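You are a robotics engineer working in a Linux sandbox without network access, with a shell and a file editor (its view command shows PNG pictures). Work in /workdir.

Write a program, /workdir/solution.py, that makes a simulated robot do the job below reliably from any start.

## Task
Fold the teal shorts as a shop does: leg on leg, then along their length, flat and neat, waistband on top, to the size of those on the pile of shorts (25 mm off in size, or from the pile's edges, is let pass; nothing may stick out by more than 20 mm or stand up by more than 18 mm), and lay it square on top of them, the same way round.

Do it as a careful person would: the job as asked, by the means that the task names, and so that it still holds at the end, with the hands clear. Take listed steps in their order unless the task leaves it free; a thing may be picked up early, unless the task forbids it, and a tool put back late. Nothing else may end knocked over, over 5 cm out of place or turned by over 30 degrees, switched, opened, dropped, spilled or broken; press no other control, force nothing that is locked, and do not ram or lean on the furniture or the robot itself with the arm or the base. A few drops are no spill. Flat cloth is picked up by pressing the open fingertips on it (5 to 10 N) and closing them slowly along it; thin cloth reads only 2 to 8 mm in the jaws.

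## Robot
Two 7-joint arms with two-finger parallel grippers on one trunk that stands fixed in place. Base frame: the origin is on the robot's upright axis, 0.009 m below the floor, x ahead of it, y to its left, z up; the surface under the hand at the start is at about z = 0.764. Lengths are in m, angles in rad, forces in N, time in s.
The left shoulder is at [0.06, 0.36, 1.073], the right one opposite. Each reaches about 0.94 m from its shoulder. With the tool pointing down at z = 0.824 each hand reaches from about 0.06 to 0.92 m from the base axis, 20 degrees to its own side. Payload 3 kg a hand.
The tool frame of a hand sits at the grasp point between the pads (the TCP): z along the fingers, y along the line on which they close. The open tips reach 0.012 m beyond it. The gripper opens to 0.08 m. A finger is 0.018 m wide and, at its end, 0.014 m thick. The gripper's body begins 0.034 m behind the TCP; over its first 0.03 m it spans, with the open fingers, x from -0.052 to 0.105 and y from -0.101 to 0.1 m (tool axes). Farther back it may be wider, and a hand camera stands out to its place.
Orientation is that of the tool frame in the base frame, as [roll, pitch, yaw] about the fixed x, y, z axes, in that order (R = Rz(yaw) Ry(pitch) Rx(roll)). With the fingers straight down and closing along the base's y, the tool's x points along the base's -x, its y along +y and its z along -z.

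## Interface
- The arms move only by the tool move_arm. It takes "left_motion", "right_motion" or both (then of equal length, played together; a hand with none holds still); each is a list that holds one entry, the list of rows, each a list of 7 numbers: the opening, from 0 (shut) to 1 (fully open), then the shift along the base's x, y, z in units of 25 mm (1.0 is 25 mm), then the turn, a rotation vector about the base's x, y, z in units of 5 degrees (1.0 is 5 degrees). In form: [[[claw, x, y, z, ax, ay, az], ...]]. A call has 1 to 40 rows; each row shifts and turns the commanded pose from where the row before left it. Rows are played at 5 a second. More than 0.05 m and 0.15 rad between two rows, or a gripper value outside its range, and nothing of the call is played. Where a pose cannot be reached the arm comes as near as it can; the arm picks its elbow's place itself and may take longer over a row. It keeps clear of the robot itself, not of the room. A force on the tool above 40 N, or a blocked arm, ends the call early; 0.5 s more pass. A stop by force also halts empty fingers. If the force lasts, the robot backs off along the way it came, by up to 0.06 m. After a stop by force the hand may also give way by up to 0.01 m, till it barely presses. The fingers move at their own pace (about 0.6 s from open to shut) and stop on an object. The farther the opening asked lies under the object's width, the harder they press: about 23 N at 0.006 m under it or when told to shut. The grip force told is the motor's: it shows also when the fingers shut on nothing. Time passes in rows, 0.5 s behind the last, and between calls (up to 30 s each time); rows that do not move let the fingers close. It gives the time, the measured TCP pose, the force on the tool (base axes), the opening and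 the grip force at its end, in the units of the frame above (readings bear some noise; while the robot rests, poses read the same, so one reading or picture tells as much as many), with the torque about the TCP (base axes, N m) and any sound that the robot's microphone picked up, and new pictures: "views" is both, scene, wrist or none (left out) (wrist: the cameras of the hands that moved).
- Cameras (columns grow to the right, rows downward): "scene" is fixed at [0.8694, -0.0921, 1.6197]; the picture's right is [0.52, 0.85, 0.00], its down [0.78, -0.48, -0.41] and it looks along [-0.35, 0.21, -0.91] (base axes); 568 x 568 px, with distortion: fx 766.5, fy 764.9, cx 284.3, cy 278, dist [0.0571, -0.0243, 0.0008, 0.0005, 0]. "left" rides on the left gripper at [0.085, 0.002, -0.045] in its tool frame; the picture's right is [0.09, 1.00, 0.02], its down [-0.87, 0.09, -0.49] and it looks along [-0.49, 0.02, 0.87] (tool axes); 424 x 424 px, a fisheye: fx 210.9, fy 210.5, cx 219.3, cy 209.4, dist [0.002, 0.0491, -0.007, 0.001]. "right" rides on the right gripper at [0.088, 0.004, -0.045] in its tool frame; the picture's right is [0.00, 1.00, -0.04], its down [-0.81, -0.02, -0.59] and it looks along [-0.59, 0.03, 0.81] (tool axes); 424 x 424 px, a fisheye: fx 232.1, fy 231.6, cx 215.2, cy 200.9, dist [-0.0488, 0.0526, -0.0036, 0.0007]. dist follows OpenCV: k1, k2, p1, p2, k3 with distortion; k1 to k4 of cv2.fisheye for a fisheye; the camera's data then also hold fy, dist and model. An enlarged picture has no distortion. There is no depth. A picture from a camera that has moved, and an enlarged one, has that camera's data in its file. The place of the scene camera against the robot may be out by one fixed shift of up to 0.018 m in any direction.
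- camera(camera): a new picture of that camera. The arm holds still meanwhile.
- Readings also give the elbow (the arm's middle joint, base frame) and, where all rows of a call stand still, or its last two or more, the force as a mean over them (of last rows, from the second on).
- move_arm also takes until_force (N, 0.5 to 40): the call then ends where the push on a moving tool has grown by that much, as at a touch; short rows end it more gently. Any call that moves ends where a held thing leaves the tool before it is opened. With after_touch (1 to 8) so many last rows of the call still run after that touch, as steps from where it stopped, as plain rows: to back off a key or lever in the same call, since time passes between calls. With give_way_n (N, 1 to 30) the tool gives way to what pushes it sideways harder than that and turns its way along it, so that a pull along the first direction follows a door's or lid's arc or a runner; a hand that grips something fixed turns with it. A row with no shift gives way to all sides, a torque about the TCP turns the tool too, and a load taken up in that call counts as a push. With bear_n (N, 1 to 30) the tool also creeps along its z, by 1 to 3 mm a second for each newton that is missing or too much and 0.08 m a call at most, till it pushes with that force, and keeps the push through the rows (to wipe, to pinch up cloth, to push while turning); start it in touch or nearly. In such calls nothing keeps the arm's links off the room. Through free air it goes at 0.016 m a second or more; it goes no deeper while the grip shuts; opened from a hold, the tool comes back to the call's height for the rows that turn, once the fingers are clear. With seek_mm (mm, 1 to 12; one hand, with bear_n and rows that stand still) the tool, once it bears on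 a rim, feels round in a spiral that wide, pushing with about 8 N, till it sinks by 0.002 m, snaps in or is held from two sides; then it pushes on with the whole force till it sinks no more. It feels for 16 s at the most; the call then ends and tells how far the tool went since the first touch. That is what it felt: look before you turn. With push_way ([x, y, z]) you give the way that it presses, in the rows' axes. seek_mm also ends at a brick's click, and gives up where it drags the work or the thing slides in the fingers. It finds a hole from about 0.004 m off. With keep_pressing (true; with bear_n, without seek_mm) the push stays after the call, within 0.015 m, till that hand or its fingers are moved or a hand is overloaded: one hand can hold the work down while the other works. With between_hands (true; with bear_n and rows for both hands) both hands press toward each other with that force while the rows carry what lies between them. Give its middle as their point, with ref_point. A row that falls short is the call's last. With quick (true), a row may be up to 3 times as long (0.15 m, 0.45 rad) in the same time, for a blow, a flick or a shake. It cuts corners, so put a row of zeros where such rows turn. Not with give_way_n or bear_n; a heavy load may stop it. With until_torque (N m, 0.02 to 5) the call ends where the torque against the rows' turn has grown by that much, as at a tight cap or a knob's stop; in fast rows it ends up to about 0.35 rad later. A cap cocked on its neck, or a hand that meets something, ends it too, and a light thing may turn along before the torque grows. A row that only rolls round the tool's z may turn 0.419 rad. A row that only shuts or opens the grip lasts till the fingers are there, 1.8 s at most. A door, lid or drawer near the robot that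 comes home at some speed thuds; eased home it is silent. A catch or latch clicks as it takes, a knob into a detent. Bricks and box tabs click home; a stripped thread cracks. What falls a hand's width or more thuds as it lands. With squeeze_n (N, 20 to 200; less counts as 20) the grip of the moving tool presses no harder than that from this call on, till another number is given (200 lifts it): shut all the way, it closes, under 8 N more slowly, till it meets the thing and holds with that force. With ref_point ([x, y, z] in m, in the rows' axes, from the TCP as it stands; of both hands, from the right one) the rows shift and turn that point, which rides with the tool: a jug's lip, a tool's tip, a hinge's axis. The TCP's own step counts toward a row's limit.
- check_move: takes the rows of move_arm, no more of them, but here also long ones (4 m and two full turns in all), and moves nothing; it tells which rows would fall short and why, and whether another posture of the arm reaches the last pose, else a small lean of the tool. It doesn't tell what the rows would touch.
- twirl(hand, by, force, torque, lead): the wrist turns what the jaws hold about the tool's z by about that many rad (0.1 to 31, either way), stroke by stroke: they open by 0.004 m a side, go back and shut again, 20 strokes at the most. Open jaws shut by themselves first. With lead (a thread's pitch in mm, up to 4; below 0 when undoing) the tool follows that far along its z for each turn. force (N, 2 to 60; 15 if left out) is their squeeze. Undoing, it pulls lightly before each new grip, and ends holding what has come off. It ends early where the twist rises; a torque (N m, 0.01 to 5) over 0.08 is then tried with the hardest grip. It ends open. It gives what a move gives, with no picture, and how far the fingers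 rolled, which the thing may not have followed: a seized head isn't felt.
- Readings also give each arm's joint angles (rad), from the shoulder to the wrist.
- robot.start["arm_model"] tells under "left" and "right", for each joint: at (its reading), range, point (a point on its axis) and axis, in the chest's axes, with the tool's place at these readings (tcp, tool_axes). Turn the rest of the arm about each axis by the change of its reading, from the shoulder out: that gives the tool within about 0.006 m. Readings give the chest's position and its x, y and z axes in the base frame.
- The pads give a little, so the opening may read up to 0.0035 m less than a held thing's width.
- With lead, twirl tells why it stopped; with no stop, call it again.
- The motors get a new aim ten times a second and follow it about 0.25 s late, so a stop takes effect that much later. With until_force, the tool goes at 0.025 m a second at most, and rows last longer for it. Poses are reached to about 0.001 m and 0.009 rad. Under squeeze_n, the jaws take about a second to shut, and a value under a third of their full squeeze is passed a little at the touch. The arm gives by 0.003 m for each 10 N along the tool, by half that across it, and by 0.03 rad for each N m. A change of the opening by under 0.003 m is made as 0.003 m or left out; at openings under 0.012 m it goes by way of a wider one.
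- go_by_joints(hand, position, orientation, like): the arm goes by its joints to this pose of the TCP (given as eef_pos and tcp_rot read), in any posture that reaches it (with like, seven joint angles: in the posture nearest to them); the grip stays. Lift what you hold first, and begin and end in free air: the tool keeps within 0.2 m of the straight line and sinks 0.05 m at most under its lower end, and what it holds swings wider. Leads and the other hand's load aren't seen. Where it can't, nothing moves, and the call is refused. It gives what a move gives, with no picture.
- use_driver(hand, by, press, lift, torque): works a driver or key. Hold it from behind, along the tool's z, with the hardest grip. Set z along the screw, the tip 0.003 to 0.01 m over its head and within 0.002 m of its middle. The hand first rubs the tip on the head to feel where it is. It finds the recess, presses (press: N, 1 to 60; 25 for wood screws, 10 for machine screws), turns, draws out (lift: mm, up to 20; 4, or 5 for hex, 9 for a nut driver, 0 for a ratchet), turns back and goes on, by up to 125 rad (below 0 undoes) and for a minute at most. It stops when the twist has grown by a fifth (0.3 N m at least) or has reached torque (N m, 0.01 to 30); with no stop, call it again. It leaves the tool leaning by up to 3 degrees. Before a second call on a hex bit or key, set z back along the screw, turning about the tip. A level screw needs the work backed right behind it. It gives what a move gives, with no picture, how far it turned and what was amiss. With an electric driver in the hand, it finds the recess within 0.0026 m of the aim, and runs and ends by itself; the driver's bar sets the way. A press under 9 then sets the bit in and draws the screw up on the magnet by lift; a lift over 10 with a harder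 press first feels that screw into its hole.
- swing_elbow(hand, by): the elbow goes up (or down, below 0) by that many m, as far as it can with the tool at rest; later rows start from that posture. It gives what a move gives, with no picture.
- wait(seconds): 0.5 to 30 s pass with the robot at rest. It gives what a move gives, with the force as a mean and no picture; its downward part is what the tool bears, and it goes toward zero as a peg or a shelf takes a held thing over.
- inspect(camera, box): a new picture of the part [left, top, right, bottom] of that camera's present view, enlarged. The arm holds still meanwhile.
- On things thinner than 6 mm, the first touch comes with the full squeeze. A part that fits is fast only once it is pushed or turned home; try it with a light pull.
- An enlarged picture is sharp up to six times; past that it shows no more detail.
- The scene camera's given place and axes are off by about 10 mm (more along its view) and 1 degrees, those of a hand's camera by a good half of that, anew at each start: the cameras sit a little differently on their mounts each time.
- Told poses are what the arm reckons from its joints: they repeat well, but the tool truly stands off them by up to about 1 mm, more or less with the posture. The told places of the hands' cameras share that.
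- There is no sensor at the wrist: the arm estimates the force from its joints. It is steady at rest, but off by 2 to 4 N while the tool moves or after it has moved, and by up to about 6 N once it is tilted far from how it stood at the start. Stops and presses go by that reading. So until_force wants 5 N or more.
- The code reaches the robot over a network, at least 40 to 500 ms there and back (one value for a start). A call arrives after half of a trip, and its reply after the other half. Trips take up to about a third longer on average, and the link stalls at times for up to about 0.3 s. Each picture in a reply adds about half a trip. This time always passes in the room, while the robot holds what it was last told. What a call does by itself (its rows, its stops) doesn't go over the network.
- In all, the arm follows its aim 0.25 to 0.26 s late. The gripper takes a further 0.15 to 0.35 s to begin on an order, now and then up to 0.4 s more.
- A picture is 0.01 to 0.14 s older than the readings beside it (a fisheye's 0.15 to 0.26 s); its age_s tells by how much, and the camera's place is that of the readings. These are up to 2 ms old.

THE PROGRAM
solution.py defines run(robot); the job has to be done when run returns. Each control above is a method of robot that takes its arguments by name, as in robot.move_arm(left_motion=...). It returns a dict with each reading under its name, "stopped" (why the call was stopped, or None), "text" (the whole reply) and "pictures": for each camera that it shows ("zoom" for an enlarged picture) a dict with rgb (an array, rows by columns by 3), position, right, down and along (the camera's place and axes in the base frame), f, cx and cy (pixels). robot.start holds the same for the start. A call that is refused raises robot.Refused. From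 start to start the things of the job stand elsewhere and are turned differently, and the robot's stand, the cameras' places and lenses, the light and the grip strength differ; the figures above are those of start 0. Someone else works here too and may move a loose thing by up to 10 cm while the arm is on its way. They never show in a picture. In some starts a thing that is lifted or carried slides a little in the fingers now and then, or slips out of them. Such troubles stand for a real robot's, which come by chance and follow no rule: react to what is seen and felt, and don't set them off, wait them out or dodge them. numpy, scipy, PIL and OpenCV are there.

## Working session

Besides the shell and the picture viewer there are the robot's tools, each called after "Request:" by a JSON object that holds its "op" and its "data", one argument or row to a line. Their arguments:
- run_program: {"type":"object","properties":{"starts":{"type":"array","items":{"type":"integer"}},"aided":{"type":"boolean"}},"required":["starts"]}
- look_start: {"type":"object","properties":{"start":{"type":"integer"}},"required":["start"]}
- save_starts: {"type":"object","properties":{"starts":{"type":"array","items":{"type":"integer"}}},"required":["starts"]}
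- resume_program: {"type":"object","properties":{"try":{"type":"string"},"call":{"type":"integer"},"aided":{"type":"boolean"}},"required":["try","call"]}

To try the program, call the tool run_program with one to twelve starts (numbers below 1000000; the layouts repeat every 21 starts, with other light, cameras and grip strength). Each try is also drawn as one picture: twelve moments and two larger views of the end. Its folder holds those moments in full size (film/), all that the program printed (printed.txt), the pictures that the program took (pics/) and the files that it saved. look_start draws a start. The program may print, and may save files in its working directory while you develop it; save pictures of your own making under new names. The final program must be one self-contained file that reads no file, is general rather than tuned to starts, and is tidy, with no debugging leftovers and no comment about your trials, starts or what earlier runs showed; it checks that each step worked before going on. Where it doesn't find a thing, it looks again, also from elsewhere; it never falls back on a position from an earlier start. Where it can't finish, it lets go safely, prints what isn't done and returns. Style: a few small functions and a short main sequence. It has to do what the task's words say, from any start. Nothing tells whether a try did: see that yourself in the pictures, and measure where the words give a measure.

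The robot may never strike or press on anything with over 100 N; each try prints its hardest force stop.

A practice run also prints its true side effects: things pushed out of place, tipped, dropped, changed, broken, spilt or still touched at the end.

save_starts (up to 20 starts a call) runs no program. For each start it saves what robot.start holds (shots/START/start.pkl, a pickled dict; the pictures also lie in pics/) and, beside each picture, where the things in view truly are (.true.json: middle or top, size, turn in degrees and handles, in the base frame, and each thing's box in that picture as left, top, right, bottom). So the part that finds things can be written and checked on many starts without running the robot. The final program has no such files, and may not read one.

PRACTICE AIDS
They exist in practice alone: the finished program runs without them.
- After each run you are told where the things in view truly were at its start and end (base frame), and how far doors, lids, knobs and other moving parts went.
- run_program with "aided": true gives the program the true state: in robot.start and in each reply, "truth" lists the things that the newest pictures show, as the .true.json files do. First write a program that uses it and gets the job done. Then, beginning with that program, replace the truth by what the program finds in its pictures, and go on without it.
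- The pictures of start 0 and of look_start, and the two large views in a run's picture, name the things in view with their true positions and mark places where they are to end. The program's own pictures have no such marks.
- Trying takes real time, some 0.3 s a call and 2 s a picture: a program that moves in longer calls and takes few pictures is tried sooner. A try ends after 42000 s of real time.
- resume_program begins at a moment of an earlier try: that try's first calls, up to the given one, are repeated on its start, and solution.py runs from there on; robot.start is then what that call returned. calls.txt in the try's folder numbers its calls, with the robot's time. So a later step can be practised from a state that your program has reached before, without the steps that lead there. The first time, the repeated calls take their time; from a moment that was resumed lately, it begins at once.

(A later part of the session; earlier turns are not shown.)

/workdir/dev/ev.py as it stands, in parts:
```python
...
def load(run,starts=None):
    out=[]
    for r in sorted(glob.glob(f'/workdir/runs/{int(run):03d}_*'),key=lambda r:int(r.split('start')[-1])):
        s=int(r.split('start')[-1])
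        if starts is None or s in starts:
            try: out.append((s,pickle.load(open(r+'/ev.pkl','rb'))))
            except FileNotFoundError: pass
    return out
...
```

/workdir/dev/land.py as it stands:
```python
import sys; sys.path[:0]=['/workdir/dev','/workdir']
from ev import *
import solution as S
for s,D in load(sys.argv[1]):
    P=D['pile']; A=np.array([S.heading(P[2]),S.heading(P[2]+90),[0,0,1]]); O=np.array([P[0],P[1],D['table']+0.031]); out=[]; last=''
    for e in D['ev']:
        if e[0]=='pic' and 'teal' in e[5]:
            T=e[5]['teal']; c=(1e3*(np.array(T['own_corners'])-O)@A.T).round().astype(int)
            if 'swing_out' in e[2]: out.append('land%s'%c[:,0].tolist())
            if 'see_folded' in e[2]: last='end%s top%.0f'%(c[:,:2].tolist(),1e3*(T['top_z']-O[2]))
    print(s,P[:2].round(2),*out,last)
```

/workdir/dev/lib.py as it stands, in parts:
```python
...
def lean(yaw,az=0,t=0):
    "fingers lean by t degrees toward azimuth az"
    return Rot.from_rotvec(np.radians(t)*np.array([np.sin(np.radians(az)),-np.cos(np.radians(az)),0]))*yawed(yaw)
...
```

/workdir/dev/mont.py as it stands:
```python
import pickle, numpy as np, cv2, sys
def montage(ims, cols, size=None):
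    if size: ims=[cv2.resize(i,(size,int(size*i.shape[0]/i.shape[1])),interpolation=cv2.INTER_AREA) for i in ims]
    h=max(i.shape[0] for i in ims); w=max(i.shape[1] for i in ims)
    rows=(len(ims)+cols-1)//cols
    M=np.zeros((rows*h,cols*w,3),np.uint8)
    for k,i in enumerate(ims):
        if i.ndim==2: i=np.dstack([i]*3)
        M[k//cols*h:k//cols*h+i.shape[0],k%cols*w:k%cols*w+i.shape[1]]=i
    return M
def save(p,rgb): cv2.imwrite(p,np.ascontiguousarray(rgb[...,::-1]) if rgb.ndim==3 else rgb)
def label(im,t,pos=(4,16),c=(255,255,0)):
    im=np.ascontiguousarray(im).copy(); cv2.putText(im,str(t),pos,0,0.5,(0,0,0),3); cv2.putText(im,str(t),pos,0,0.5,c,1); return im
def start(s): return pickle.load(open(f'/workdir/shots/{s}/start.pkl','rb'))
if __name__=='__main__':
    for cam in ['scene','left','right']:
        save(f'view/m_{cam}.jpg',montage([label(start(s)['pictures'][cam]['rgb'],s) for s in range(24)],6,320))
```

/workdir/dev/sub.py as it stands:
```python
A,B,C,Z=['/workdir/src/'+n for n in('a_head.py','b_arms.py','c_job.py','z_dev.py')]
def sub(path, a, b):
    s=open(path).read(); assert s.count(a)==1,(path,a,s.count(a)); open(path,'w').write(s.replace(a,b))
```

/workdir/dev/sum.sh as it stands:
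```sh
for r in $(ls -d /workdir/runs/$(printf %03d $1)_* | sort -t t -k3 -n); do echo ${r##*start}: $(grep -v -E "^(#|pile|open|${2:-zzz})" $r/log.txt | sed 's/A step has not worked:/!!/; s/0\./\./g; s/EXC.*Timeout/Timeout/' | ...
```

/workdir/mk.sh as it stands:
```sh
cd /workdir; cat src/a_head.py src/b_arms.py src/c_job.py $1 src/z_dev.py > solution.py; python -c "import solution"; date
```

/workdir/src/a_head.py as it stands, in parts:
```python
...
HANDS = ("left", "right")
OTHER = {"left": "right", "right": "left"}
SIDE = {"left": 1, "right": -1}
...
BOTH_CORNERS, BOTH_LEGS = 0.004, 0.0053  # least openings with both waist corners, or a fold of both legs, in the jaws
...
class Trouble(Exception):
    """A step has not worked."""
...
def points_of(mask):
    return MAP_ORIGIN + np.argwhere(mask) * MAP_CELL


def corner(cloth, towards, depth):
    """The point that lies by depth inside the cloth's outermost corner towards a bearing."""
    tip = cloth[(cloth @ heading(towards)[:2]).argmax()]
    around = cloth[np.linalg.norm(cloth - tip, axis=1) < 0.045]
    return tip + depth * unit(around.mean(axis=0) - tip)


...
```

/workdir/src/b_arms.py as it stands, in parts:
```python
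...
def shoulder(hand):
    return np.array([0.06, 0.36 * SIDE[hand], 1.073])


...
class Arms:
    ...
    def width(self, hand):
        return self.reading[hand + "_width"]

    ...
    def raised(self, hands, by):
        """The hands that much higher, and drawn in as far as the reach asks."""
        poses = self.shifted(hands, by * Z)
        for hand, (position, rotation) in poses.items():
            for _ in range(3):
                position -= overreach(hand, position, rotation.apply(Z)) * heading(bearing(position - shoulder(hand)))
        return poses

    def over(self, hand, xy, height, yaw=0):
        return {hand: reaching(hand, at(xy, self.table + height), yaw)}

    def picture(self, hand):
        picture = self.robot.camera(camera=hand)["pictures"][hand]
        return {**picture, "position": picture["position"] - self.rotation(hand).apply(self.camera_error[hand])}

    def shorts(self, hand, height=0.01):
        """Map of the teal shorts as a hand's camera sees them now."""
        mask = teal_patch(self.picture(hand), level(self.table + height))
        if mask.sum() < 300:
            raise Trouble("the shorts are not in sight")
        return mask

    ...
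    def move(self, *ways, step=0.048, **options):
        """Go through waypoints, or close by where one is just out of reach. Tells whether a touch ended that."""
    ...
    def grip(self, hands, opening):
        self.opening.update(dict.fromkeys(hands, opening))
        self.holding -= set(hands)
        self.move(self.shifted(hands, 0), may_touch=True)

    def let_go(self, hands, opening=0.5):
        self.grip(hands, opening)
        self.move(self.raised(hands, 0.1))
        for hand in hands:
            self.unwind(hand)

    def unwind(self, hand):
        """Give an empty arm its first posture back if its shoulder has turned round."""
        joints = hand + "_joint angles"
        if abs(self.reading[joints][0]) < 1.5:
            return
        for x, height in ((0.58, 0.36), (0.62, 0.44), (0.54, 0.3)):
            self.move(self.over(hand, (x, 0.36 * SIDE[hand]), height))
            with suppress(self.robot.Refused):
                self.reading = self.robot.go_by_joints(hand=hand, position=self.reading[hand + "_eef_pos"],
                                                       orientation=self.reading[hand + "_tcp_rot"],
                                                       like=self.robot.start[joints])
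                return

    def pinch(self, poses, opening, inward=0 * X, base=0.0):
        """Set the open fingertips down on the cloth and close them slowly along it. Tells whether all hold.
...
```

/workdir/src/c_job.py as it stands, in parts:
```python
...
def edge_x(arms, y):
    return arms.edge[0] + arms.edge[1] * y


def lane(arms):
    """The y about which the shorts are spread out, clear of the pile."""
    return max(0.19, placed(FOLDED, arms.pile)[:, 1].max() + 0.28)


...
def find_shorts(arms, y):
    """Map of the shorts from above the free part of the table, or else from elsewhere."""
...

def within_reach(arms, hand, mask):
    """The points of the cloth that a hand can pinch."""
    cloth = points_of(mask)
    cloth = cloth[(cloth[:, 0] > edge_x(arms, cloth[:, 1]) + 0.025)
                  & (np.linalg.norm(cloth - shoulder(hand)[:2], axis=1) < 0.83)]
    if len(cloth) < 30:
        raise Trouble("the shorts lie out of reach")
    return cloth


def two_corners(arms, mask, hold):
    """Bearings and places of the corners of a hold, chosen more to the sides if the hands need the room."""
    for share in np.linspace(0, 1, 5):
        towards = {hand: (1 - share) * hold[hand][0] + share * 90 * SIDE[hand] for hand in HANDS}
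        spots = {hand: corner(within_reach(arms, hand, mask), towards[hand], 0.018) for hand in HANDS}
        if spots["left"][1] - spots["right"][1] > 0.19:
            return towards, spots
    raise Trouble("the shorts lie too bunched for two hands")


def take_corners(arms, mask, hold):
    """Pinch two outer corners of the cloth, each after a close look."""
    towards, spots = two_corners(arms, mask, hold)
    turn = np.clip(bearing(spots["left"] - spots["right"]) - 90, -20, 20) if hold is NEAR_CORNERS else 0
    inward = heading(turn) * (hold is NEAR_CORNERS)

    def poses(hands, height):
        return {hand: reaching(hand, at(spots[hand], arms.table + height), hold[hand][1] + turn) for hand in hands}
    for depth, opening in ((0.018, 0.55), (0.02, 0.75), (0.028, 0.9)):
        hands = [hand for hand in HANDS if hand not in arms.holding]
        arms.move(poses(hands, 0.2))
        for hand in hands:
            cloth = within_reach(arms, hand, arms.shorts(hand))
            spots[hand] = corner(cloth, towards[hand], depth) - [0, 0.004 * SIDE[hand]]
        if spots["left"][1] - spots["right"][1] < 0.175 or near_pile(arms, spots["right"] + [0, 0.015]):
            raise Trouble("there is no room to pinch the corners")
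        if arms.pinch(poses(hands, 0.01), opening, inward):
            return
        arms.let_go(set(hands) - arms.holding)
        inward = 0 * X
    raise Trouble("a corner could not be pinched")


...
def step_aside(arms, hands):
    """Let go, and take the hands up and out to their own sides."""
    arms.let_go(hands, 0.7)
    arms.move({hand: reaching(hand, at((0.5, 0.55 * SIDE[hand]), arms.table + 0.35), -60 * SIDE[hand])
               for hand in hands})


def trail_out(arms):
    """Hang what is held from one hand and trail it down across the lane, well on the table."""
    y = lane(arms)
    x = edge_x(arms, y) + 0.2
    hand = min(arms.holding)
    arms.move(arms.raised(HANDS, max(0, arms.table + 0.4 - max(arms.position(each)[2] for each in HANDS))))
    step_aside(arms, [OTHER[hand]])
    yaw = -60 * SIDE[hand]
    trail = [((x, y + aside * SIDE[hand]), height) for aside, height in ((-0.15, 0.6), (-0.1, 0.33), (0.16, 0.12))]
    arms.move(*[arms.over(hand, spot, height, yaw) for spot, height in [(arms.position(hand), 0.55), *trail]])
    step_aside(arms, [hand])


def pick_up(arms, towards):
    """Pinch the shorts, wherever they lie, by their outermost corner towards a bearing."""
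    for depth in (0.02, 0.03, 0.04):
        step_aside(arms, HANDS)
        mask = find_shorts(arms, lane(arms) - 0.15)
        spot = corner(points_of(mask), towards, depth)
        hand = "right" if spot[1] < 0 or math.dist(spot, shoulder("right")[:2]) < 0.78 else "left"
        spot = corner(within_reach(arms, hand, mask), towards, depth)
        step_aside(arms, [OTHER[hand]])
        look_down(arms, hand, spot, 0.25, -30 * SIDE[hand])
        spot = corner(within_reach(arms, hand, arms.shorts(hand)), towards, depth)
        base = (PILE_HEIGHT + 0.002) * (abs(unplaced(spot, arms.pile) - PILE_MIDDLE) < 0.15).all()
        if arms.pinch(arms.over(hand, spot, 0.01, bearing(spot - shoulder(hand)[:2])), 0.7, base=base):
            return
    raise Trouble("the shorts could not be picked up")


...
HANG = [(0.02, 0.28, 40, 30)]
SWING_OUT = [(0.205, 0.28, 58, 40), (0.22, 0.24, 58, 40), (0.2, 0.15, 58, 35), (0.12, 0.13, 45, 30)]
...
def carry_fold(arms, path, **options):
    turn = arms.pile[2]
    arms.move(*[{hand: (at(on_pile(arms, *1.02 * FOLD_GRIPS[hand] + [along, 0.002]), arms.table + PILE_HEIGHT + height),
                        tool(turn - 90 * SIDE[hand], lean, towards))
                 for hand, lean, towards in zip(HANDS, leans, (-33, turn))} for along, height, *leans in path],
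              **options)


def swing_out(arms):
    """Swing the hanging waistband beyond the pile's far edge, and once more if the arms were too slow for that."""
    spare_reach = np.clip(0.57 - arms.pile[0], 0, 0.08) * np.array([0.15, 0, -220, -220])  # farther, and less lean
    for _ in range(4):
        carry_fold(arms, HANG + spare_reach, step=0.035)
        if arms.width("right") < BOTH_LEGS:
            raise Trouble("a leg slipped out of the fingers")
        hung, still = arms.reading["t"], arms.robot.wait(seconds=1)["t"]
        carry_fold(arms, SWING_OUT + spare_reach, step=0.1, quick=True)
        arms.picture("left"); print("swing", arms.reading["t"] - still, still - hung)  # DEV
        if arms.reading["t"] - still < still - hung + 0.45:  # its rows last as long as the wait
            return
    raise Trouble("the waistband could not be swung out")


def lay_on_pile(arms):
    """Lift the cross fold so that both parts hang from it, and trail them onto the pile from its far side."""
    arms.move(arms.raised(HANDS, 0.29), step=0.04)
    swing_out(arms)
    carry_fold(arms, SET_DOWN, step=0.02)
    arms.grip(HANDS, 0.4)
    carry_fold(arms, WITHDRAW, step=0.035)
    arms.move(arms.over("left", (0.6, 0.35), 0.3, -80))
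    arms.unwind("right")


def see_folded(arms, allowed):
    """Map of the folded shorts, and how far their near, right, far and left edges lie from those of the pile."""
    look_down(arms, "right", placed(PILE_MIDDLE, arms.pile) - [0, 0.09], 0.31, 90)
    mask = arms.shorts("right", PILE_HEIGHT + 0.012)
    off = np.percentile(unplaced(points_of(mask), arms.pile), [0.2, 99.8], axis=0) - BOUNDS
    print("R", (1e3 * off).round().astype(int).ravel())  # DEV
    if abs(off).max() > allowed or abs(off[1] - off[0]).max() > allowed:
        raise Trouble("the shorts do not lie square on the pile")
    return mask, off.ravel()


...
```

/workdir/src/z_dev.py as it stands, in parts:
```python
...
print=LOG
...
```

```bash
cd /workdir && PYTHONPATH=dev python - <<'E'
from sub import *
sub(B,'''        self.grip(hands, opening)
        self.move(self.raised(hands, 0.1))
''','''        self.grip(hands, opening)
        with suppress(FellShort):
            self.move(self.raised(hands, 0.1))
''')
sub(B,'''        """Give an empty arm its first posture back if its shoulder has turned round."""
        joints = hand + "_joint angles"
        if abs(self.reading[joints][0]) < 1.5:
            return
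        for x, height in ((0.58, 0.36), (0.62, 0.44), (0.54, 0.3)):
            self.move(self.over(hand, (x, 0.36 * SIDE[hand]), height))
            with suppress(self.robot.Refused):
                self.reading = self.robot.go_by_joints(hand=hand, position=self.reading[hand + "_eef_pos"],
                                                       orientation=self.reading[hand + "_tcp_rot"],
                                                       like=self.robot.start[joints])
                return
''','''        """Give an empty arm its first posture back if its shoulder or its forearm has turned round."""
        angles, first = (reading[hand + "_joint angles"] for reading in (self.reading, self.robot.start))
        if abs(angles[0]) < 1.5 and abs(angles[4]) < 2:
            return
        for x, height in ((0.58, 0.36), (0.62, 0.44), (0.54, 0.3)):
            position, rotation = self.over(hand, (x, 0.36 * SIDE[hand]), height)[hand]
            with suppress(FellShort):
                self.move({hand: (position, rotation)})
            with suppress(self.robot.Refused):
                self.reading = self.robot.go_by_joints(hand=hand, position=position.tolist(), like=first,
                                                       orientation=rotation.as_euler("xyz").tolist())
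                return
''')
sub(C,'''def within_reach(arms, hand, mask):
    """The points of the cloth that a hand can pinch."""
    cloth = points_of(mask)
    cloth = cloth[(cloth[:, 0] > edge_x(arms, cloth[:, 1]) + 0.025)
                  & (np.linalg.norm(cloth - shoulder(hand)[:2], axis=1) < 0.83)]
''','''def within_reach(arms, mask, *hands):
    """The points of the cloth that one of the hands can pinch."""
    cloth = points_of(mask)
    distance = np.min([np.linalg.norm(cloth - shoulder(hand)[:2], axis=1) for hand in hands], axis=0)
    cloth = cloth[(cloth[:, 0] > edge_x(arms, cloth[:, 1]) + 0.025) & (distance < 0.83)]
''')
sub(C,'corner(within_reach(arms, hand, mask), towards[hand], 0.018)','corner(within_reach(arms, mask, hand), towards[hand], 0.018)')
sub(C,'cloth = within_reach(arms, hand, arms.shorts(hand))','cloth = within_reach(arms, arms.shorts(hand), hand)')
sub(C,'''        mask = find_shorts(arms, lane(arms) - 0.15)
        spot = corner(points_of(mask), towards, depth)
        hand = "right" if spot[1] < 0 or math.dist(spot, shoulder("right")[:2]) < 0.78 else "left"
        spot = corner(within_reach(arms, hand, mask), towards, depth)
''','''        spot = corner(within_reach(arms, find_shorts(arms, lane(arms) - 0.15), *HANDS), towards, depth)
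        hand = "right" if spot[1] < 0 or math.dist(spot, shoulder("right")[:2]) < 0.78 else "left"
''')
sub(C,'corner(within_reach(arms, hand, arms.shorts(hand)), towards, depth)','corner(within_reach(arms, arms.shorts(hand), hand), towards, depth)')
sub(C,'''    y = lane(arms)
    x = edge_x(arms, y) + 0.2
    hand = min(arms.holding)
    arms.move(arms.raised(HANDS, max(0, arms.table + 0.4 - max(arms.position(each)[2] for each in HANDS))))
    step_aside(arms, [OTHER[hand]])
    yaw = -60 * SIDE[hand]
    trail = [((x, y + aside * SIDE[hand]), height) for aside, height in ((-0.15, 0.6), (-0.1, 0.33), (0.16, 0.12))]
    arms.move(*[arms.over(hand, spot, height, yaw) for spot, height in [(arms.position(hand), 0.55), *trail]])
    step_aside(arms, [hand])
''','''    hand = min(arms.holding)
    y, yaw = lane(arms) + 0.04 * (hand == "left"), -60 * SIDE[hand]
    x = edge_x(arms, y) + 0.2
    trail = [((x, y + aside * SIDE[hand]), height) for aside, height in ((-0.15, 0.6), (-0.1, 0.33), (0.16, 0.12))]
    with suppress(FellShort):
        arms.move(arms.raised(HANDS, max(0, arms.table + 0.4 - max(arms.position(each)[2] for each in HANDS))))
    step_aside(arms, [OTHER[hand]])
    with suppress(FellShort):
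        arms.move(*[arms.over(hand, spot, height, yaw) for spot, height in [(arms.position(hand), 0.55), *trail]])
    step_aside(arms, [hand])
''')
s=open(C).read()
i=s.index('def swing_out(arms):'); j=s.index('def lay_on_pile')
s=s[:i]+'''def swing_out(arms):
    """Swing the hanging waistband beyond the pile's far edge. Spare reach goes into a longer way and less lean."""
    ease = np.clip(0.72 - math.dist(arms.pile[:2], shoulder("left")[:2]), 0, 0.08) * np.array([0.15, 0, -220, -220])
    carry_fold(arms, HANG + ease, step=0.035)
    if arms.width("right") < BOTH_LEGS:
        raise Trouble("a leg slipped out of the fingers")
    hung = arms.reading["t"]  # DEV
    arms.robot.wait(seconds=1)
    carry_fold(arms, SWING_OUT + ease, step=0.1, quick=True)
    arms.picture("left"); print("swing", arms.reading["t"] - hung, ease[2])  # DEV


'''+s[j:]
open(C,'w').write(s)
sub(C,'abs(off[1] - off[0]).max() > allowed:','abs(off[1] - off[0]).max() > allowed + 0.003:')
E
sh mk.sh
```

```text
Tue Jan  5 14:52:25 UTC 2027
```

```bash
cd /workdir && diff <(cat src_078/a_head.py src_078/b_arms.py src_078/c_job.py) <(cat src/a_head.py src/b_arms.py src/c_job.py) | grep '^>' | cut -c1-140; tail -5 solution.py; ls runs | tail -2
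```

```text
>     """Pose of the waistband's middle if the shorts lie open, with it at full breadth and far from the robot."""
>     if len(points) < 100 or math.dist(left, right) < 0.33:
>         with suppress(FellShort):
>             self.move(self.raised(hands, 0.1))
>         """Give an empty arm its first posture back if its shoulder or its forearm has turned round."""
>         angles, first = (reading[hand + "_joint angles"] for reading in (self.reading, self.robot.start))
>         if abs(angles[0]) < 1.5 and abs(angles[4]) < 2:
>             return
>         for x, height in ((0.58, 0.36), (0.62, 0.44), (0.54, 0.3)):
>             position, rotation = self.over(hand, (x, 0.36 * SIDE[hand]), height)[hand]
>             with suppress(FellShort):
>                 self.move({hand: (position, rotation)})
>             with suppress(self.robot.Refused):
>                 self.reading = self.robot.go_by_joints(hand=hand, position=position.tolist(), like=first,
>                                                        orientation=rotation.as_euler("xyz").tolist())
>                 return
> def within_reach(arms, mask, *hands):
>     """The points of the cloth that one of the hands can pinch."""
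>     distance = np.min([np.linalg.norm(cloth - shoulder(hand)[:2], axis=1) for hand in hands], axis=0)
>     cloth = cloth[(cloth[:, 0] > edge_x(arms, cloth[:, 1]) + 0.025) & (distance < 0.83)]
>         spots = {hand: corner(within_reach(arms, mask, hand), towards[hand], 0.018) for hand in HANDS}
>             cloth = within_reach(arms, arms.shorts(hand), hand)
>     y, yaw = lane(arms) + 0.04 * (hand == "left"), -60 * SIDE[hand]
>     x = edge_x(arms, y) + 0.2
>     with suppress(FellShort):
>         arms.move(arms.raised(HANDS, max(0, arms.table + 0.4 - max(arms.position(each)[2] for each in HANDS))))
>     step_aside(arms, [OTHER[hand]])
>     with suppress(FellShort):
>         arms.move(*[arms.over(hand, spot, height, yaw) for spot, height in [(arms.position(hand), 0.55), *trail]])
>         spot = corner(within_reach(arms, find_shorts(arms, lane(arms) - 0.15), *HANDS), towards, depth)
>         spot = corner(within_reach(arms, arms.shorts(hand), hand), towards, depth)
> def swing_out(arms):
>     """Swing the hanging waistband beyond the pile's far edge. Spare reach goes into a longer way and less lean."""
>     ease = np.clip(0.72 - math.dist(arms.pile[:2], shoulder("left")[:2]), 0, 0.08) * np.array([0.15, 0, -220, -220])
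>     carry_fold(arms, HANG + ease, step=0.035)
>     hung = arms.reading["t"]  # DEV
>     carry_fold(arms, SWING_OUT + ease, step=0.1, quick=True)
>     arms.picture("left"); print("swing", arms.reading["t"] - hung, ease[2])  # DEV
> 
> 
> def lay_on_pile(arms):
>     """Lift the cross fold so that both parts hang from it, and trail them onto the pile from its far side."""
>     arms.move(arms.raised(HANDS, 0.29), step=0.04)
>     swing_out(arms)
>     if abs(off).max() > allowed or abs(off[1] - off[0]).max() > allowed + 0.003:
_run=run
def run(robot):
    try: _run(_Proxy(robot))
    except Exception as e: LOG('EXC',[(f.name,f.lineno) for f in _tb.extract_tb(e.__traceback__)][1:],repr(e))
    _pickle.dump(dict(ev=_EV,table=_A.table,edge=_A.edge,pile=_A.pile,cam=_A.camera_error),open('ev.pkl','wb'))
083_start147
083_start159
```

Request:
{"op": "run_program", "data": {
  "starts": [149,150,151,152,154,155,157,158,160,161,164,165],
  "aided": true
}}

```text
start 149: the program ran to its end; ended at 720 s after 285 calls; force stops 0; side effects: none; picture: runs/084_start149/film.png
truly, at the start (base frame, m): teal shorts middle [0.72, 0.203, 0.794], its own corners (two of the hem, then the upper outer ends) [[0.67, 0.241, 0.763], [0.694, 0.132, 0.763], [0.671, 0.114, 0.788], [0.627, 0.242, 0.767]], the middle of its top edge [0.714, 0.117, 0.808], 19% lying open; folded beige shorts middle [0.72, -0.212, 0.785]; folded blue shorts middle [0.715, -0.218, 0.77]
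truly, at the end (base frame, m): teal shorts middle [0.705, -0.204, 0.8], its own corners (two of the hem, then the upper outer ends) [[0.808, -0.365, 0.798], [0.831, -0.338, 0.791], [0.846, -0.217, 0.792], [0.842, -0.225, 0.803]], the middle of its top edge [0.802, -0.058, 0.796], 30% lying open; folded beige shorts middle [0.718, -0.212, 0.784]; folded blue shorts middle [0.715, -0.218, 0.769]

start 150: the program ran to its end; ended at 450 s after 177 calls; force stops 0; side effects: none; picture: runs/084_start150/film.png
truly, at the start (base frame, m): teal shorts middle [0.692, 0.186, 0.792], its own corners (two of the hem, then the upper outer ends) [[0.642, 0.224, 0.761], [0.665, 0.115, 0.761], [0.643, 0.097, 0.785], [0.599, 0.226, 0.764]], the middle of its top edge [0.686, 0.1, 0.805], 19% lying open; folded beige shorts middle [0.673, -0.227, 0.783]; folded blue shorts middle [0.669, -0.233, 0.768]
truly, at the end (base frame, m): teal shorts middle [0.66, -0.222, 0.798], its own corners (two of the hem, then the upper outer ends) [[0.757, -0.375, 0.789], [0.771, -0.349, 0.807], [0.817, -0.242, 0.793], [0.801, -0.263, 0.8]], the middle of its top edge [0.777, -0.08, 0.796], 31% lying open; folded beige shorts middle [0.671, -0.227, 0.782]; folded blue shorts middle [0.669, -0.233, 0.767]

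start 151: the program ran to its end; ended at 437 s after 179 calls; force stops 0; side effects: none; picture: runs/084_start151/film.png
truly, at the start (base frame, m): teal shorts middle [0.704, 0.277, 0.777], its own corners (two of the hem, then the upper outer ends) [[0.652, 0.312, 0.746], [0.682, 0.205, 0.747], [0.66, 0.186, 0.771], [0.609, 0.311, 0.75]], the middle of its top edge [0.703, 0.191, 0.791], 19% lying open; folded beige shorts middle [0.724, -0.132, 0.768]; folded blue shorts middle [0.72, -0.138, 0.753]
truly, at the end (base frame, m): teal shorts middle [0.716, -0.124, 0.783], its own corners (two of the hem, then the upper outer ends) [[0.78, -0.261, 0.78], [0.795, -0.279, 0.784], [0.885, -0.154, 0.775], [0.857, -0.171, 0.788]], the middle of its top edge [0.852, 0.015, 0.798], 31% lying open; folded beige shorts middle [0.724, -0.132, 0.767]; folded blue shorts middle [0.72, -0.138, 0.753]

start 152: the program ran to its end; ended at 428 s after 184 calls; force stops 0; side effects: none; picture: runs/084_start152/film.png
truly, at the start (base frame, m): teal shorts middle [0.698, 0.176, 0.777], its own corners (two of the hem, then the upper outer ends) [[0.652, 0.218, 0.747], [0.665, 0.108, 0.747], [0.641, 0.092, 0.771], [0.61, 0.224, 0.75]], the middle of its top edge [0.684, 0.091, 0.791], 19% lying open; folded beige shorts middle [0.662, -0.231, 0.769]; folded blue shorts middle [0.656, -0.236, 0.753]
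truly, at the end (base frame, m): teal shorts middle [0.662, -0.216, 0.782], its own corners (two of the hem, then the upper outer ends) [[0.704, -0.365, 0.774], [0.713, -0.377, 0.782], [0.83, -0.265, 0.751], [0.8, -0.285, 0.783]], the middle of its top edge [0.817, -0.102, 0.775], 31% lying open; folded beige shorts middle [0.66, -0.231, 0.767]; folded blue shorts middle [0.656, -0.236, 0.753]

start 154: the program ran to its end; ended at 418 s after 179 calls; force stops 0; side effects: none; picture: runs/084_start154/film.png
truly, at the start (base frame, m): teal shorts middle [0.697, 0.209, 0.785], its own corners (two of the hem, then the upper outer ends) [[0.644, 0.243, 0.754], [0.677, 0.136, 0.754], [0.657, 0.117, 0.778], [0.601, 0.24, 0.757]], the middle of its top edge [0.699, 0.123, 0.798], 19% lying open; folded beige shorts middle [0.726, -0.21, 0.776]; folded blue shorts middle [0.722, -0.216, 0.761]
truly, at the end (base frame, m): teal shorts middle [0.712, -0.2, 0.792], its own corners (two of the hem, then the upper outer ends) [[0.804, -0.364, 0.792], [0.828, -0.331, 0.793], [0.856, -0.219, 0.788], [0.851, -0.241, 0.793]], the middle of its top edge [0.832, -0.057, 0.794], 31% lying open; folded beige shorts middle [0.726, -0.21, 0.775]; folded blue shorts middle [0.722, -0.216, 0.76]

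start 155: the program ran to its end; ended at 412 s after 179 calls; force stops 0; side effects: none; picture: runs/084_start155/film.png
truly, at the start (base frame, m): teal shorts middle [0.713, 0.218, 0.792], its own corners (two of the hem, then the upper outer ends) [[0.666, 0.26, 0.761], [0.682, 0.149, 0.761], [0.658, 0.133, 0.785], [0.624, 0.265, 0.764]], the middle of its top edge [0.701, 0.133, 0.805], 19% lying open; folded beige shorts middle [0.656, -0.197, 0.783]; folded blue shorts middle [0.651, -0.202, 0.767]
truly, at the end (base frame, m): teal shorts middle [0.65, -0.181, 0.797], its own corners (two of the hem, then the upper outer ends) [[0.705, -0.354, 0.798], [0.717, -0.338, 0.802], [0.801, -0.242, 0.792], [0.771, -0.242, 0.794]], the middle of its top edge [0.808, -0.082, 0.799], 30% lying open; folded beige shorts middle [0.655, -0.197, 0.781]; folded blue shorts middle [0.651, -0.202, 0.767]

start 157: the program ran to its end; ended at 626 s after 289 calls; force stops 0; side effects: teal shorts on the floor; picture: runs/084_start157/film.png
truly, at the start (base frame, m): teal shorts middle [0.73, 0.245, 0.782], its own corners (two of the hem, then the upper outer ends) [[0.678, 0.28, 0.751], [0.707, 0.172, 0.751], [0.686, 0.154, 0.776], [0.635, 0.279, 0.755]], the middle of its top edge [0.729, 0.159, 0.795], 19% lying open; folded beige shorts middle [0.738, -0.166, 0.773]; folded blue shorts middle [0.734, -0.173, 0.758]
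truly, at the end (base frame, m): teal shorts middle [0.435, 0.16, 0.015], its own corners (two of the hem, then the upper outer ends) [[0.426, 0.214, -0.004], [0.519, 0.055, -0.004], [0.358, 0.062, 0.001], [0.267, 0.149, -0.003]], the middle of its top edge [0.315, 0.223, 0.01], 27% lying open

start 158: the program ran to its end; ended at 466 s after 186 calls; force stops 0; side effects: none; picture: runs/084_start158/film.png
truly, at the start (base frame, m): teal shorts middle [0.717, 0.238, 0.796], its own corners (two of the hem, then the upper outer ends) [[0.668, 0.276, 0.765], [0.691, 0.167, 0.765], [0.669, 0.149, 0.79], [0.625, 0.278, 0.769]], the middle of its top edge [0.712, 0.152, 0.809], 19% lying open; folded beige shorts middle [0.716, -0.176, 0.787]; folded blue shorts middle [0.712, -0.182, 0.772]
truly, at the end (base frame, m): teal shorts middle [0.707, -0.16, 0.802], its own corners (two of the hem, then the upper outer ends) [[0.797, -0.313, 0.803], [0.813, -0.281, 0.803], [0.87, -0.168, 0.799], [0.857, -0.209, 0.802]], the middle of its top edge [0.837, -0.026, 0.795], 31% lying open; folded beige shorts middle [0.715, -0.176, 0.786]; folded blue shorts middle [0.712, -0.183, 0.771]

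start 160: the program ran to its end; ended at 682 s after 351 calls; force stops 0; side effects: teal shorts is still touched; picture: runs/084_start160/film.png
truly, at the start (base frame, m): teal shorts middle [0.708, 0.164, 0.794], its own corners (two of the hem, then the upper outer ends) [[0.66, 0.205, 0.763], [0.677, 0.095, 0.763], [0.654, 0.079, 0.787], [0.618, 0.209, 0.766]], the middle of its top edge [0.697, 0.079, 0.807], 19% lying open; folded beige shorts middle [0.678, -0.238, 0.785]; folded blue shorts middle [0.673, -0.244, 0.77]
truly, at the end (base frame, m): teal shorts middle [0.585, 0.216, 1.073], its own corners (two of the hem, then the upper outer ends) [[0.567, 0.38, 1.146], [0.574, -0.016, 1.284], [0.655, 0.176, 0.861], [0.553, 0.422, 0.969]], the middle of its top edge [0.587, 0.275, 0.878], 17% lying open

start 161: the program ran to its end; ended at 623 s after 260 calls; force stops 0; side effects: none; picture: runs/084_start161/film.png
truly, at the start (base frame, m): teal shorts middle [0.682, 0.3, 0.784], its own corners (two of the hem, then the upper outer ends) [[0.631, 0.335, 0.753], [0.659, 0.227, 0.753], [0.638, 0.209, 0.778], [0.588, 0.335, 0.757]], the middle of its top edge [0.68, 0.214, 0.798], 19% lying open; folded beige shorts middle [0.706, -0.125, 0.775]; folded blue shorts middle [0.701, -0.131, 0.76]
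truly, at the end (base frame, m): teal shorts middle [0.697, -0.116, 0.79], its own corners (two of the hem, then the upper outer ends) [[0.757, -0.28, 0.793], [0.779, -0.276, 0.793], [0.858, -0.143, 0.776], [0.847, -0.169, 0.788]], the middle of its top edge [0.842, 0.013, 0.797], 32% lying open; folded beige shorts middle [0.704, -0.124, 0.774]; folded blue shorts middle [0.701, -0.131, 0.76]

start 164: the program ran to its end; ended at 527 s after 221 calls; force stops 0; side effects: none; picture: runs/084_start164/film.png
truly, at the start (base frame, m): teal shorts middle [0.727, 0.288, 0.784], its own corners (two of the hem, then the upper outer ends) [[0.674, 0.322, 0.753], [0.706, 0.215, 0.753], [0.685, 0.196, 0.778], [0.631, 0.32, 0.757]], the middle of its top edge [0.728, 0.202, 0.797], 19% lying open; folded beige shorts middle [0.738, -0.134, 0.775]; folded blue shorts middle [0.733, -0.14, 0.76]
truly, at the end (base frame, m): teal shorts middle [0.727, -0.122, 0.79], its own corners (two of the hem, then the upper outer ends) [[0.816, -0.271, 0.784], [0.814, -0.253, 0.794], [0.881, -0.146, 0.788], [0.868, -0.157, 0.796]], the middle of its top edge [0.851, 0.022, 0.798], 31% lying open; folded beige shorts middle [0.737, -0.134, 0.774]; folded blue shorts middle [0.734, -0.14, 0.759]

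start 165: the program ran to its end; ended at 488 s after 190 calls; force stops 0; side effects: none; picture: runs/084_start165/film.png
truly, at the start (base frame, m): teal shorts middle [0.738, 0.183, 0.781], its own corners (two of the hem, then the upper outer ends) [[0.692, 0.226, 0.75], [0.705, 0.115, 0.75], [0.681, 0.1, 0.774], [0.65, 0.232, 0.753]], the middle of its top edge [0.724, 0.098, 0.794], 19% lying open; folded beige shorts middle [0.682, -0.231, 0.772]; folded blue shorts middle [0.677, -0.237, 0.756]
truly, at the end (base frame, m): teal shorts middle [0.678, -0.213, 0.787], its own corners (two of the hem, then the upper outer ends) [[0.742, -0.387, 0.778], [0.755, -0.365, 0.784], [0.828, -0.26, 0.78], [0.801, -0.279, 0.784]], the middle of its top edge [0.817, -0.096, 0.79], 30% lying open; folded beige shorts middle [0.68, -0.231, 0.77]; folded blue shorts middle [0.677, -0.237, 0.756]
```

```bash
cd /workdir; sh dev/sum.sh 84 "camera|on top|too far|waist|flat" | cut -c1-520; python dev/land.py 84; cp src_078/solution.py /tmp/safe.py
```

```text
149: span .241 !! too much of the shorts hangs over the edge span .402 !! there is no room to pinch the corners span .437 span .497 span .348 swing 4.1 -8.39 R [-6, -2, -10, 5] R [-5, -3, -13, -1] R [-5, -3, -12, -1] The teal shorts lie folded on the pile, within 12 mm of its edges.
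150: span .52 span .658 span .348 swing 3.7 -12.237 R [-10, 2, -4, 6] R [-9, 0, -4, -2] R [-9, 1, -4, 0] The teal shorts lie folded on the pile, within 9 mm of its edges. fold_onto_pile/lay_on_pile/carry_foldright (row 5: the arm can't take that pose from this posture; short by 0.018 m and 0.0 rad)"
151: span .503 span .631 span .343 swing 3.7 -17.0 R [-12, 4, 12, 3] R [-9, 4, 11, -3] R [-9, 4, 11, -3] The teal shorts lie folded on the pile, within 11 mm of its edges.
152: span .514 span .641 span .341 swing 3.3 -13.811 R [-3, 18, 20, 3] R [-2, 16, 17, -4] R [-3, 10, 15, -7] R [-2, 11, 18, -4] The teal shorts lie folded on the pile, within 18 mm of its edges.
154: span .493 span .577 span .346 swing 3.3 -4.396 R [-13, -6, -11, 10] R [-11, -8, -12, 8] R [-13, -7, -12, 10] The teal shorts lie folded on the pile, within 13 mm of its edges.
155: span .506 span .637 span .344 swing 3.2 -17.227 R [-5, 12, 3, 1] R [-2, 12, 4, 0] R [-2, 9, 4, -3] The teal shorts lie folded on the pile, within 9 mm of its edges.
157: span .515 span .6 !! the cloth slipped out of the fingers span .405 !! the shorts have not unfurled span .461 !! the shorts have not unfurled span .526 span .582 span .339 !! the shorts are not in sight !! the shorts lie out of reach !! the shorts lie out of reach !! the shorts lie out of reach !! the shorts lie out of reach !! the shorts lie out of reach !! the shorts lie out of reach !! the shorts lie out of reach !! the shorts lie out of reach Not done: the teal shorts do not lie neatly folded on the pile.
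158: span .515 span .658 span .341 swing 3.5 -14.322 R [-7, 21, 9, 8] R [-6, 16, 8, 3] R [-6, 16, 9, 5] R [-6, 16, 9, 5] R [-6, 16, 9, 5] The teal shorts lie folded on the pile, within 16 mm of its edges.
160: span .421 !! the cloth slipped out of the fingers span .434 span .246 !! the cloth slipped out of the fingers span .407 span .295 span .373 !! the cloth slipped out of the fingers span .424 !! there is no room to pinch the corners span .511 span .455 TimeoutError()
161: span .511 span .656 span .359 !! the cloth slipped out of the fingers span .604 span .356 swing 3.5 -17.6 R [-8, -1, 5, -2] R [-9, -1, 4, -6] R [-9, -1, 4, -6] The teal shorts lie folded on the pile, within 9 mm of its edges.
164: span .455 span .534 span .382 span .397 span .332 swing 3.5 -15.228 R [-6, 8, -1, 7] R [-4, 4, -1, 2] R [-5, 5, -2, 2] The teal shorts lie folded on the pile, within 5 mm of its edges.
165: span .486 span .547 span .334 swing 3.8 -8.371 R [-4, 13, 2, 5] R [-1, 10, 1, 5] R [-1, 10, 1, 6] The teal shorts lie folded on the pile, within 10 mm of its edges.
149 [ 0.57 -0.09] land[214, 255, 296, 302] end[[194, -306], [221, -282], [253, -165], [248, -172]] top21
150 [ 0.53 -0.11] land[213, 258, 310, 302] end[[192, -292], [209, -268], [267, -167], [249, -186]] top24
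151 [ 0.58 -0.01] land[198, 221, 332, 307] end[[165, -270], [178, -289], [283, -176], [253, -190]] top28
152 [ 0.54 -0.09] land[199, 224, 340, 309] end[[173, -272], [183, -284], [295, -166], [266, -188]] top19
154 [ 0.6  -0.08] land[216, 242, 290, 287] end[[192, -288], [217, -256], [249, -145], [243, -167]] top27
155 [ 0.55 -0.05] land[220, 244, 316, 291] end[[188, -283], [198, -266], [269, -160], [239, -164]] top20
157 [ 0.59 -0.05] 
158 [ 0.57 -0.05] land[231, 255, 323, 303] end[[187, -291], [208, -262], [282, -159], [263, -197]] top26
160 [ 0.55 -0.11] 
161 [0.58 0.  ] land[199, 225, 309, 299] end[[165, -288], [187, -284], [272, -155], [259, -180]] top22
164 [ 0.6  -0.01] land[220, 236, 308, 304] end[[188, -286], [188, -268], [267, -169], [253, -179]] top24
165 [ 0.57 -0.09] land[219, 245, 313, 291] end[[193, -283], [204, -260], [268, -150], [243, -171]] top23
```

```bash
cd /workdir && grep -v -E "^(pile|camera)" runs/084_start157/log.txt | awk '/not worked/{c++} c<2' | tail -52 | cut -c1-170
```

```text
#37 317|69 spread/take_corners/pinch l(0.641 0.339 0.769) F11 w8.0 r(0.659 0.136 0.766) F4 w6.7  
#38 337|70 take_corners/pinch/grip l(0.641 0.339 0.769) F11 w8.0 r(0.659 0.136 0.766) F4 w6.7  
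#39 369|71 spread/take_corners/pinch l(0.639 0.340 0.779) F1 w6.7 r(0.658 0.135 0.778) F1 w6.5  
#40 419|74 fold_onto_pile/spread/stretch l(0.579 0.372 1.270) F2 w6.5 r(0.580 0.172 1.270) F1 w6.0  
#41 573|85 fold_onto_pile/spread/stretch l(0.581 0.606 1.270) F4 w6.5 r(0.579 0.091 1.269) F3 w5.5 stopped in row 31 (left hand): the force on the tool changed by as much
span 0.515
#42 681|91 fold_onto_pile/spread/draw_over_edge l(0.769 0.552 0.800) F1 w6.5 r(0.771 0.051 0.801) F1 w5.5  
#43 704|93 draw_over_edge/let_go/grip l(0.769 0.552 0.800) F1 w6.5 r(0.771 0.051 0.801) F1 w40.5  
#44 739|95 spread/draw_over_edge/let_go l(0.769 0.552 0.800) F2 w6.5 r(0.771 0.051 0.900) F0 w40.5  
#45 771|97 spread/draw_over_edge/check_lie l(0.768 0.552 0.800) F0 w6.5 r(0.619 0.072 1.091) F1 w40.5  
on top 0.101 0.0
#47 799|98 draw_over_edge/let_go/grip l(0.769 0.552 0.800) F1 w40.5 r(0.619 0.072 1.090) F1 w40.5  
#48 820|100 spread/draw_over_edge/let_go l(0.768 0.552 0.900) F2 w40.5 r(0.620 0.072 1.090) F1 w40.5  
#49 829|102 fold_onto_pile/spread/draw_over_edge l(0.768 0.552 0.900) F2 w40.5 r(0.579 -0.151 1.000) F1 w40.5  
#50 831|104 fold_onto_pile/spread/find_shorts l(0.650 0.273 1.111) F2 w40.5 r(0.580 -0.150 1.000) F1 w40.5  
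open 1.014 [0.024, 0.08, 0.127]
#52 835|108 fold_onto_pile/spread/take_corners l(0.608 0.534 0.949) F1 w40.5 r(0.662 0.057 0.951) F1 w40.5  
#55 838|110 spread/take_corners/pinch l(0.604 0.532 0.787) F2 w44.5 r(0.661 0.057 0.786) F1 w44.5  
#56 853|112 spread/take_corners/pinch l(0.603 0.532 0.764) F5 w44.2 r(0.662 0.056 0.764) F3 w44.5  
#57 986|121 spread/take_corners/pinch l(0.604 0.532 0.764) F4 w4.3 r(0.662 0.057 0.764) F3 w4.7  
#58 1000|122 take_corners/pinch/grip l(0.604 0.532 0.764) F4 w4.3 r(0.662 0.057 0.764) F3 w4.7  
#59 1023|123 spread/take_corners/pinch l(0.603 0.532 0.779) F2 w3.0 r(0.662 0.055 0.779) F1 w4.5  
#60 1063|126 fold_onto_pile/spread/stretch l(0.580 0.493 1.270) F1 w3.0 r(0.580 0.052 1.269) F2 w4.5  
#61 1136|134 fold_onto_pile/spread/stretch l(0.580 0.652 1.268) F4 w3.0 r(0.579 0.053 1.270) F0 w3.5 stopped in row 21 (left hand): the force on the tool changed by as mu
span 0.6
#62 1256|142 fold_onto_pile/spread/draw_over_edge l(0.850 0.562 0.852) F2 w3.0 r(0.850 0.053 0.850) F2 w0.0  
A step has not worked: the cloth slipped out of the fingers
#63 1310|145 start_afresh/trail_out l(0.799 0.548 1.150) F2 w3.0 r(0.834 0.044 1.146) F1 w0.0  
#64 1343|147 step_aside/let_go/grip l(0.799 0.548 1.149) F3 w3.0 r(0.833 0.045 1.148) F1 w56.5  
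#65 1367|149 trail_out/step_aside/let_go l(0.799 0.548 1.149) F2 w3.0 r(0.799 0.027 1.248) F1 w56.5  
#66 1418|152 start_afresh/trail_out/step_aside l(0.799 0.549 1.149) F3 w3.0 r(0.499 -0.551 1.099) F1 w56.5  
#67 1499|158 start_afresh/trail_out l(0.675 0.471 0.871) F1 w3.0 r(0.500 -0.550 1.099) F1 w56.5  
#68 1523|161 step_aside/let_go/grip l(0.674 0.472 0.872) F2 w55.8 r(0.500 -0.550 1.099) F1 w56.5  
#69 1524|162 trail_out/step_aside/let_go l(0.674 0.472 0.971) F3 w55.8 r(0.500 -0.550 1.099) F2 w56.5  
#70 1525|164 start_afresh/trail_out/step_aside l(0.500 0.549 1.099) F1 w55.8 r(0.500 -0.549 1.099) F2 w56.5  
#71 1528|167 start_afresh/find_shorts l(0.649 0.274 1.111) F2 w55.8 r(0.499 -0.550 1.099) F2 w56.5  
#73 1531|171 start_afresh/locate_pile l(0.649 0.275 1.111) F1 w55.8 r(0.740 -0.128 1.050) F2 w56.5  
#75 1534|172 fold_onto_pile/spread/find_shorts l(0.649 0.271 1.110) F1 w55.8 r(0.739 -0.128 1.050) F1 w56.5  
#77 1536|175 fold_onto_pile/spread/take_corners l(0.666 0.468 0.949) F1 w55.8 r(0.611 0.087 0.951) F1 w56.5  
#80 1575|178 spread/take_corners/pinch l(0.663 0.473 0.788) F2 w43.7 r(0.605 0.099 0.786) F2 w43.7  
#81 1614|180 spread/take_corners/pinch l(0.663 0.474 0.765) F7 w44.0 r(0.609 0.101 0.775) F20 w43.5  
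#82 1790|188 spread/take_corners/pinch l(0.664 0.474 0.766) F5 w4.7 r(0.609 0.099 0.774) F19 w12.0  
#83 1806|189 take_corners/pinch/grip l(0.664 0.474 0.766) F5 w4.7 r(0.609 0.099 0.774) F19 w12.0  
#84 1844|191 spread/take_corners/pinch l(0.663 0.475 0.778) F2 w4.3 r(0.607 0.098 0.780) F4 w7.7  
#85 1895|195 fold_onto_pile/spread/stretch l(0.580 0.441 1.270) F3 w4.0 r(0.579 0.100 1.268) F3 w6.5  
#86 1940|198 fold_onto_pile/spread/stretch l(0.580 0.496 1.270) F3 w4.3 r(0.579 0.091 1.268) F4 w6.5 stopped in row 8 (left hand): the force on the tool changed by as muc
span 0.405
#87 2045|206 fold_onto_pile/spread/draw_over_edge l(0.850 0.443 0.850) F1 w4.0 r(0.844 0.095 0.852) F1 w6.3  
#88 2060|207 draw_over_edge/let_go/grip l(0.850 0.443 0.851) F0 w4.0 r(0.844 0.095 0.852) F1 w40.3  
#89 2078|208 spread/draw_over_edge/let_go l(0.850 0.443 0.851) F1 w4.0 r(0.844 0.095 0.953) F2 w40.3  
#90 2108|211 spread/draw_over_edge/check_lie l(0.850 0.443 0.851) F1 w4.0 r(0.620 0.070 1.089) F2 w40.3  
on top 0.067 0.0
```

```bash
cd /workdir && grep -v -E "^(pile|camera)" runs/084_start157/log.txt | awk '/span 0.339/{c=1} c{print} /not in sight/{exit}' | cut -c1-170; python - <<'E'
import pickle
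D=pickle.load(open('/workdir/runs/084_start157/ev.pkl','rb')); print(D['table'],D['edge'],D['pile'])
E
cat dev/allpics.py
```

```text
span 0.339
#185 4073|435 fold_onto_pile/spread/draw_over_edge l(0.769 0.435 0.801) F2 w4.0 r(0.770 0.106 0.800) F1 w2.5  
#186 4089|437 draw_over_edge/let_go/grip l(0.769 0.435 0.801) F2 w4.0 r(0.771 0.105 0.801) F1 w40.5  
#187 4099|438 spread/draw_over_edge/let_go l(0.769 0.435 0.801) F2 w4.0 r(0.770 0.106 0.900) F2 w40.5  
#188 4115|440 spread/draw_over_edge/check_lie l(0.769 0.435 0.801) F2 w4.0 r(0.620 0.070 1.090) F1 w40.5  
on top 0.124 0.414
#190 4129|442 draw_over_edge/let_go/grip l(0.769 0.435 0.801) F2 w40.0 r(0.620 0.070 1.090) F1 w40.5  
#191 4135|443 spread/draw_over_edge/let_go l(0.769 0.435 0.901) F2 w40.0 r(0.620 0.070 1.090) F0 w40.5  
#192 4137|445 fold_onto_pile/spread/draw_over_edge l(0.770 0.435 0.901) F2 w40.0 r(0.580 -0.150 0.999) F1 w40.5  
#193 4139|448 fold_onto_pile/spread/find_shorts l(0.650 0.270 1.109) F2 w40.0 r(0.581 -0.150 1.000) F1 w40.5  
open 0.913 [0.002, 0.015, 0.022]
#195 4142|451 fold_onto_pile/fold_leg_on_leg/side_seam l(0.804 0.103 0.952) F2 w40.0 r(0.580 -0.150 1.000) F2 w40.5  
#197 4144|454 fold_onto_pile/fold_leg_on_leg/side_seam l(0.798 0.429 0.949) F1 w40.0 r(0.580 -0.150 1.000) F1 w40.5  
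#199 4147|457 fold_onto_pile/fold_leg_on_leg/pinch l(0.723 0.455 0.787) F2 w40.0 r(0.580 -0.150 1.000) F2 w40.5  
#200 4154|459 fold_onto_pile/fold_leg_on_leg/pinch l(0.723 0.454 0.765) F4 w40.0 r(0.580 -0.150 1.000) F2 w40.5  
#201 4210|467 fold_onto_pile/fold_leg_on_leg/pinch l(0.724 0.454 0.766) F5 w7.5 r(0.580 -0.150 1.000) F2 w40.5  
#202 4217|468 fold_leg_on_leg/pinch/grip l(0.724 0.454 0.766) F5 w7.5 r(0.580 -0.150 1.000) F2 w40.5  
#203 4225|469 fold_onto_pile/fold_leg_on_leg/pinch l(0.723 0.454 0.778) F1 w7.3 r(0.580 -0.150 1.000) F2 w40.5  
#204 4252|474 fold_onto_pile/fold_leg_on_leg l(0.723 0.117 0.771) F2 w7.0 r(0.580 -0.150 1.000) F3 w40.5  
too far 0.081
#205 4260|475 fold_onto_pile/fold_leg_on_leg l(0.723 0.116 0.768) F5 w7.3 r(0.580 -0.150 1.000) F2 w40.5  
#206 4279|478 fold_onto_pile/fold_leg_on_leg l(0.643 0.115 0.768) F6 w7.3 r(0.580 -0.150 1.000) F3 w40.5  
#207 4294|480 fold_leg_on_leg/unroll_seam/grip l(0.643 0.115 0.768) F2 w28.0 r(0.580 -0.150 1.000) F3 w40.5  
#208 4303|480 fold_onto_pile/fold_leg_on_leg/unroll_seam l(0.641 0.116 0.805) F1 w28.0 r(0.580 -0.150 1.000) F2 w40.5  
#209 4317|483 fold_onto_pile/fold_leg_on_leg/unroll_seam l(0.643 0.160 0.767) F6 w13.2 r(0.580 -0.150 1.000) F2 w40.5  
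#210 4332|485 fold_onto_pile/fold_leg_on_leg/unroll_seam l(0.644 0.128 0.767) F7 w80.0 r(0.580 -0.150 1.000) F2 w40.5  
#211 4342|486 unroll_seam/let_go/grip l(0.644 0.128 0.767) F7 w80.0 r(0.580 -0.150 1.000) F2 w40.5  
#212 4354|487 fold_leg_on_leg/unroll_seam/let_go l(0.643 0.126 0.865) F2 w80.0 r(0.580 -0.150 1.000) F2 w40.5  
#213 4366|488 fold_onto_pile/take_folded_waist l(0.718 0.186 1.030) F2 w80.0 r(0.580 -0.150 1.000) F2 w40.5  
A step has not worked: the shorts are not in sight
0.7499 [ 0.49987079 -0.08      ] [ 0.59295509 -0.05033815  9.10751165  0.96910293]
"all pictures of an unaided try: allpics.py DIR cols size from to"
import sys, glob, json, cv2, numpy as np
sys.path[:0]=['/workdir/dev','/workdir']
from mont import *
n=int(sys.argv[3]); ims=[]
for f in sorted(glob.glob(f'/workdir/runs/{sys.argv[1]}/pics/*.png'),key=lambda f:int(f.split('/')[-1].split('_')[0])):
    k=int(f.split('/')[-1].split('_')[0])
    if int(sys.argv[4])<=k<=int(sys.argv[5]):
        ims.append(label(cv2.resize(cv2.imread(f)[...,::-1],(n,n),interpolation=cv2.INTER_AREA),f.split('/')[-1][:-4]))
print(len(ims))
save('/workdir/view/a.jpg',montage(ims,int(sys.argv[2])))
```

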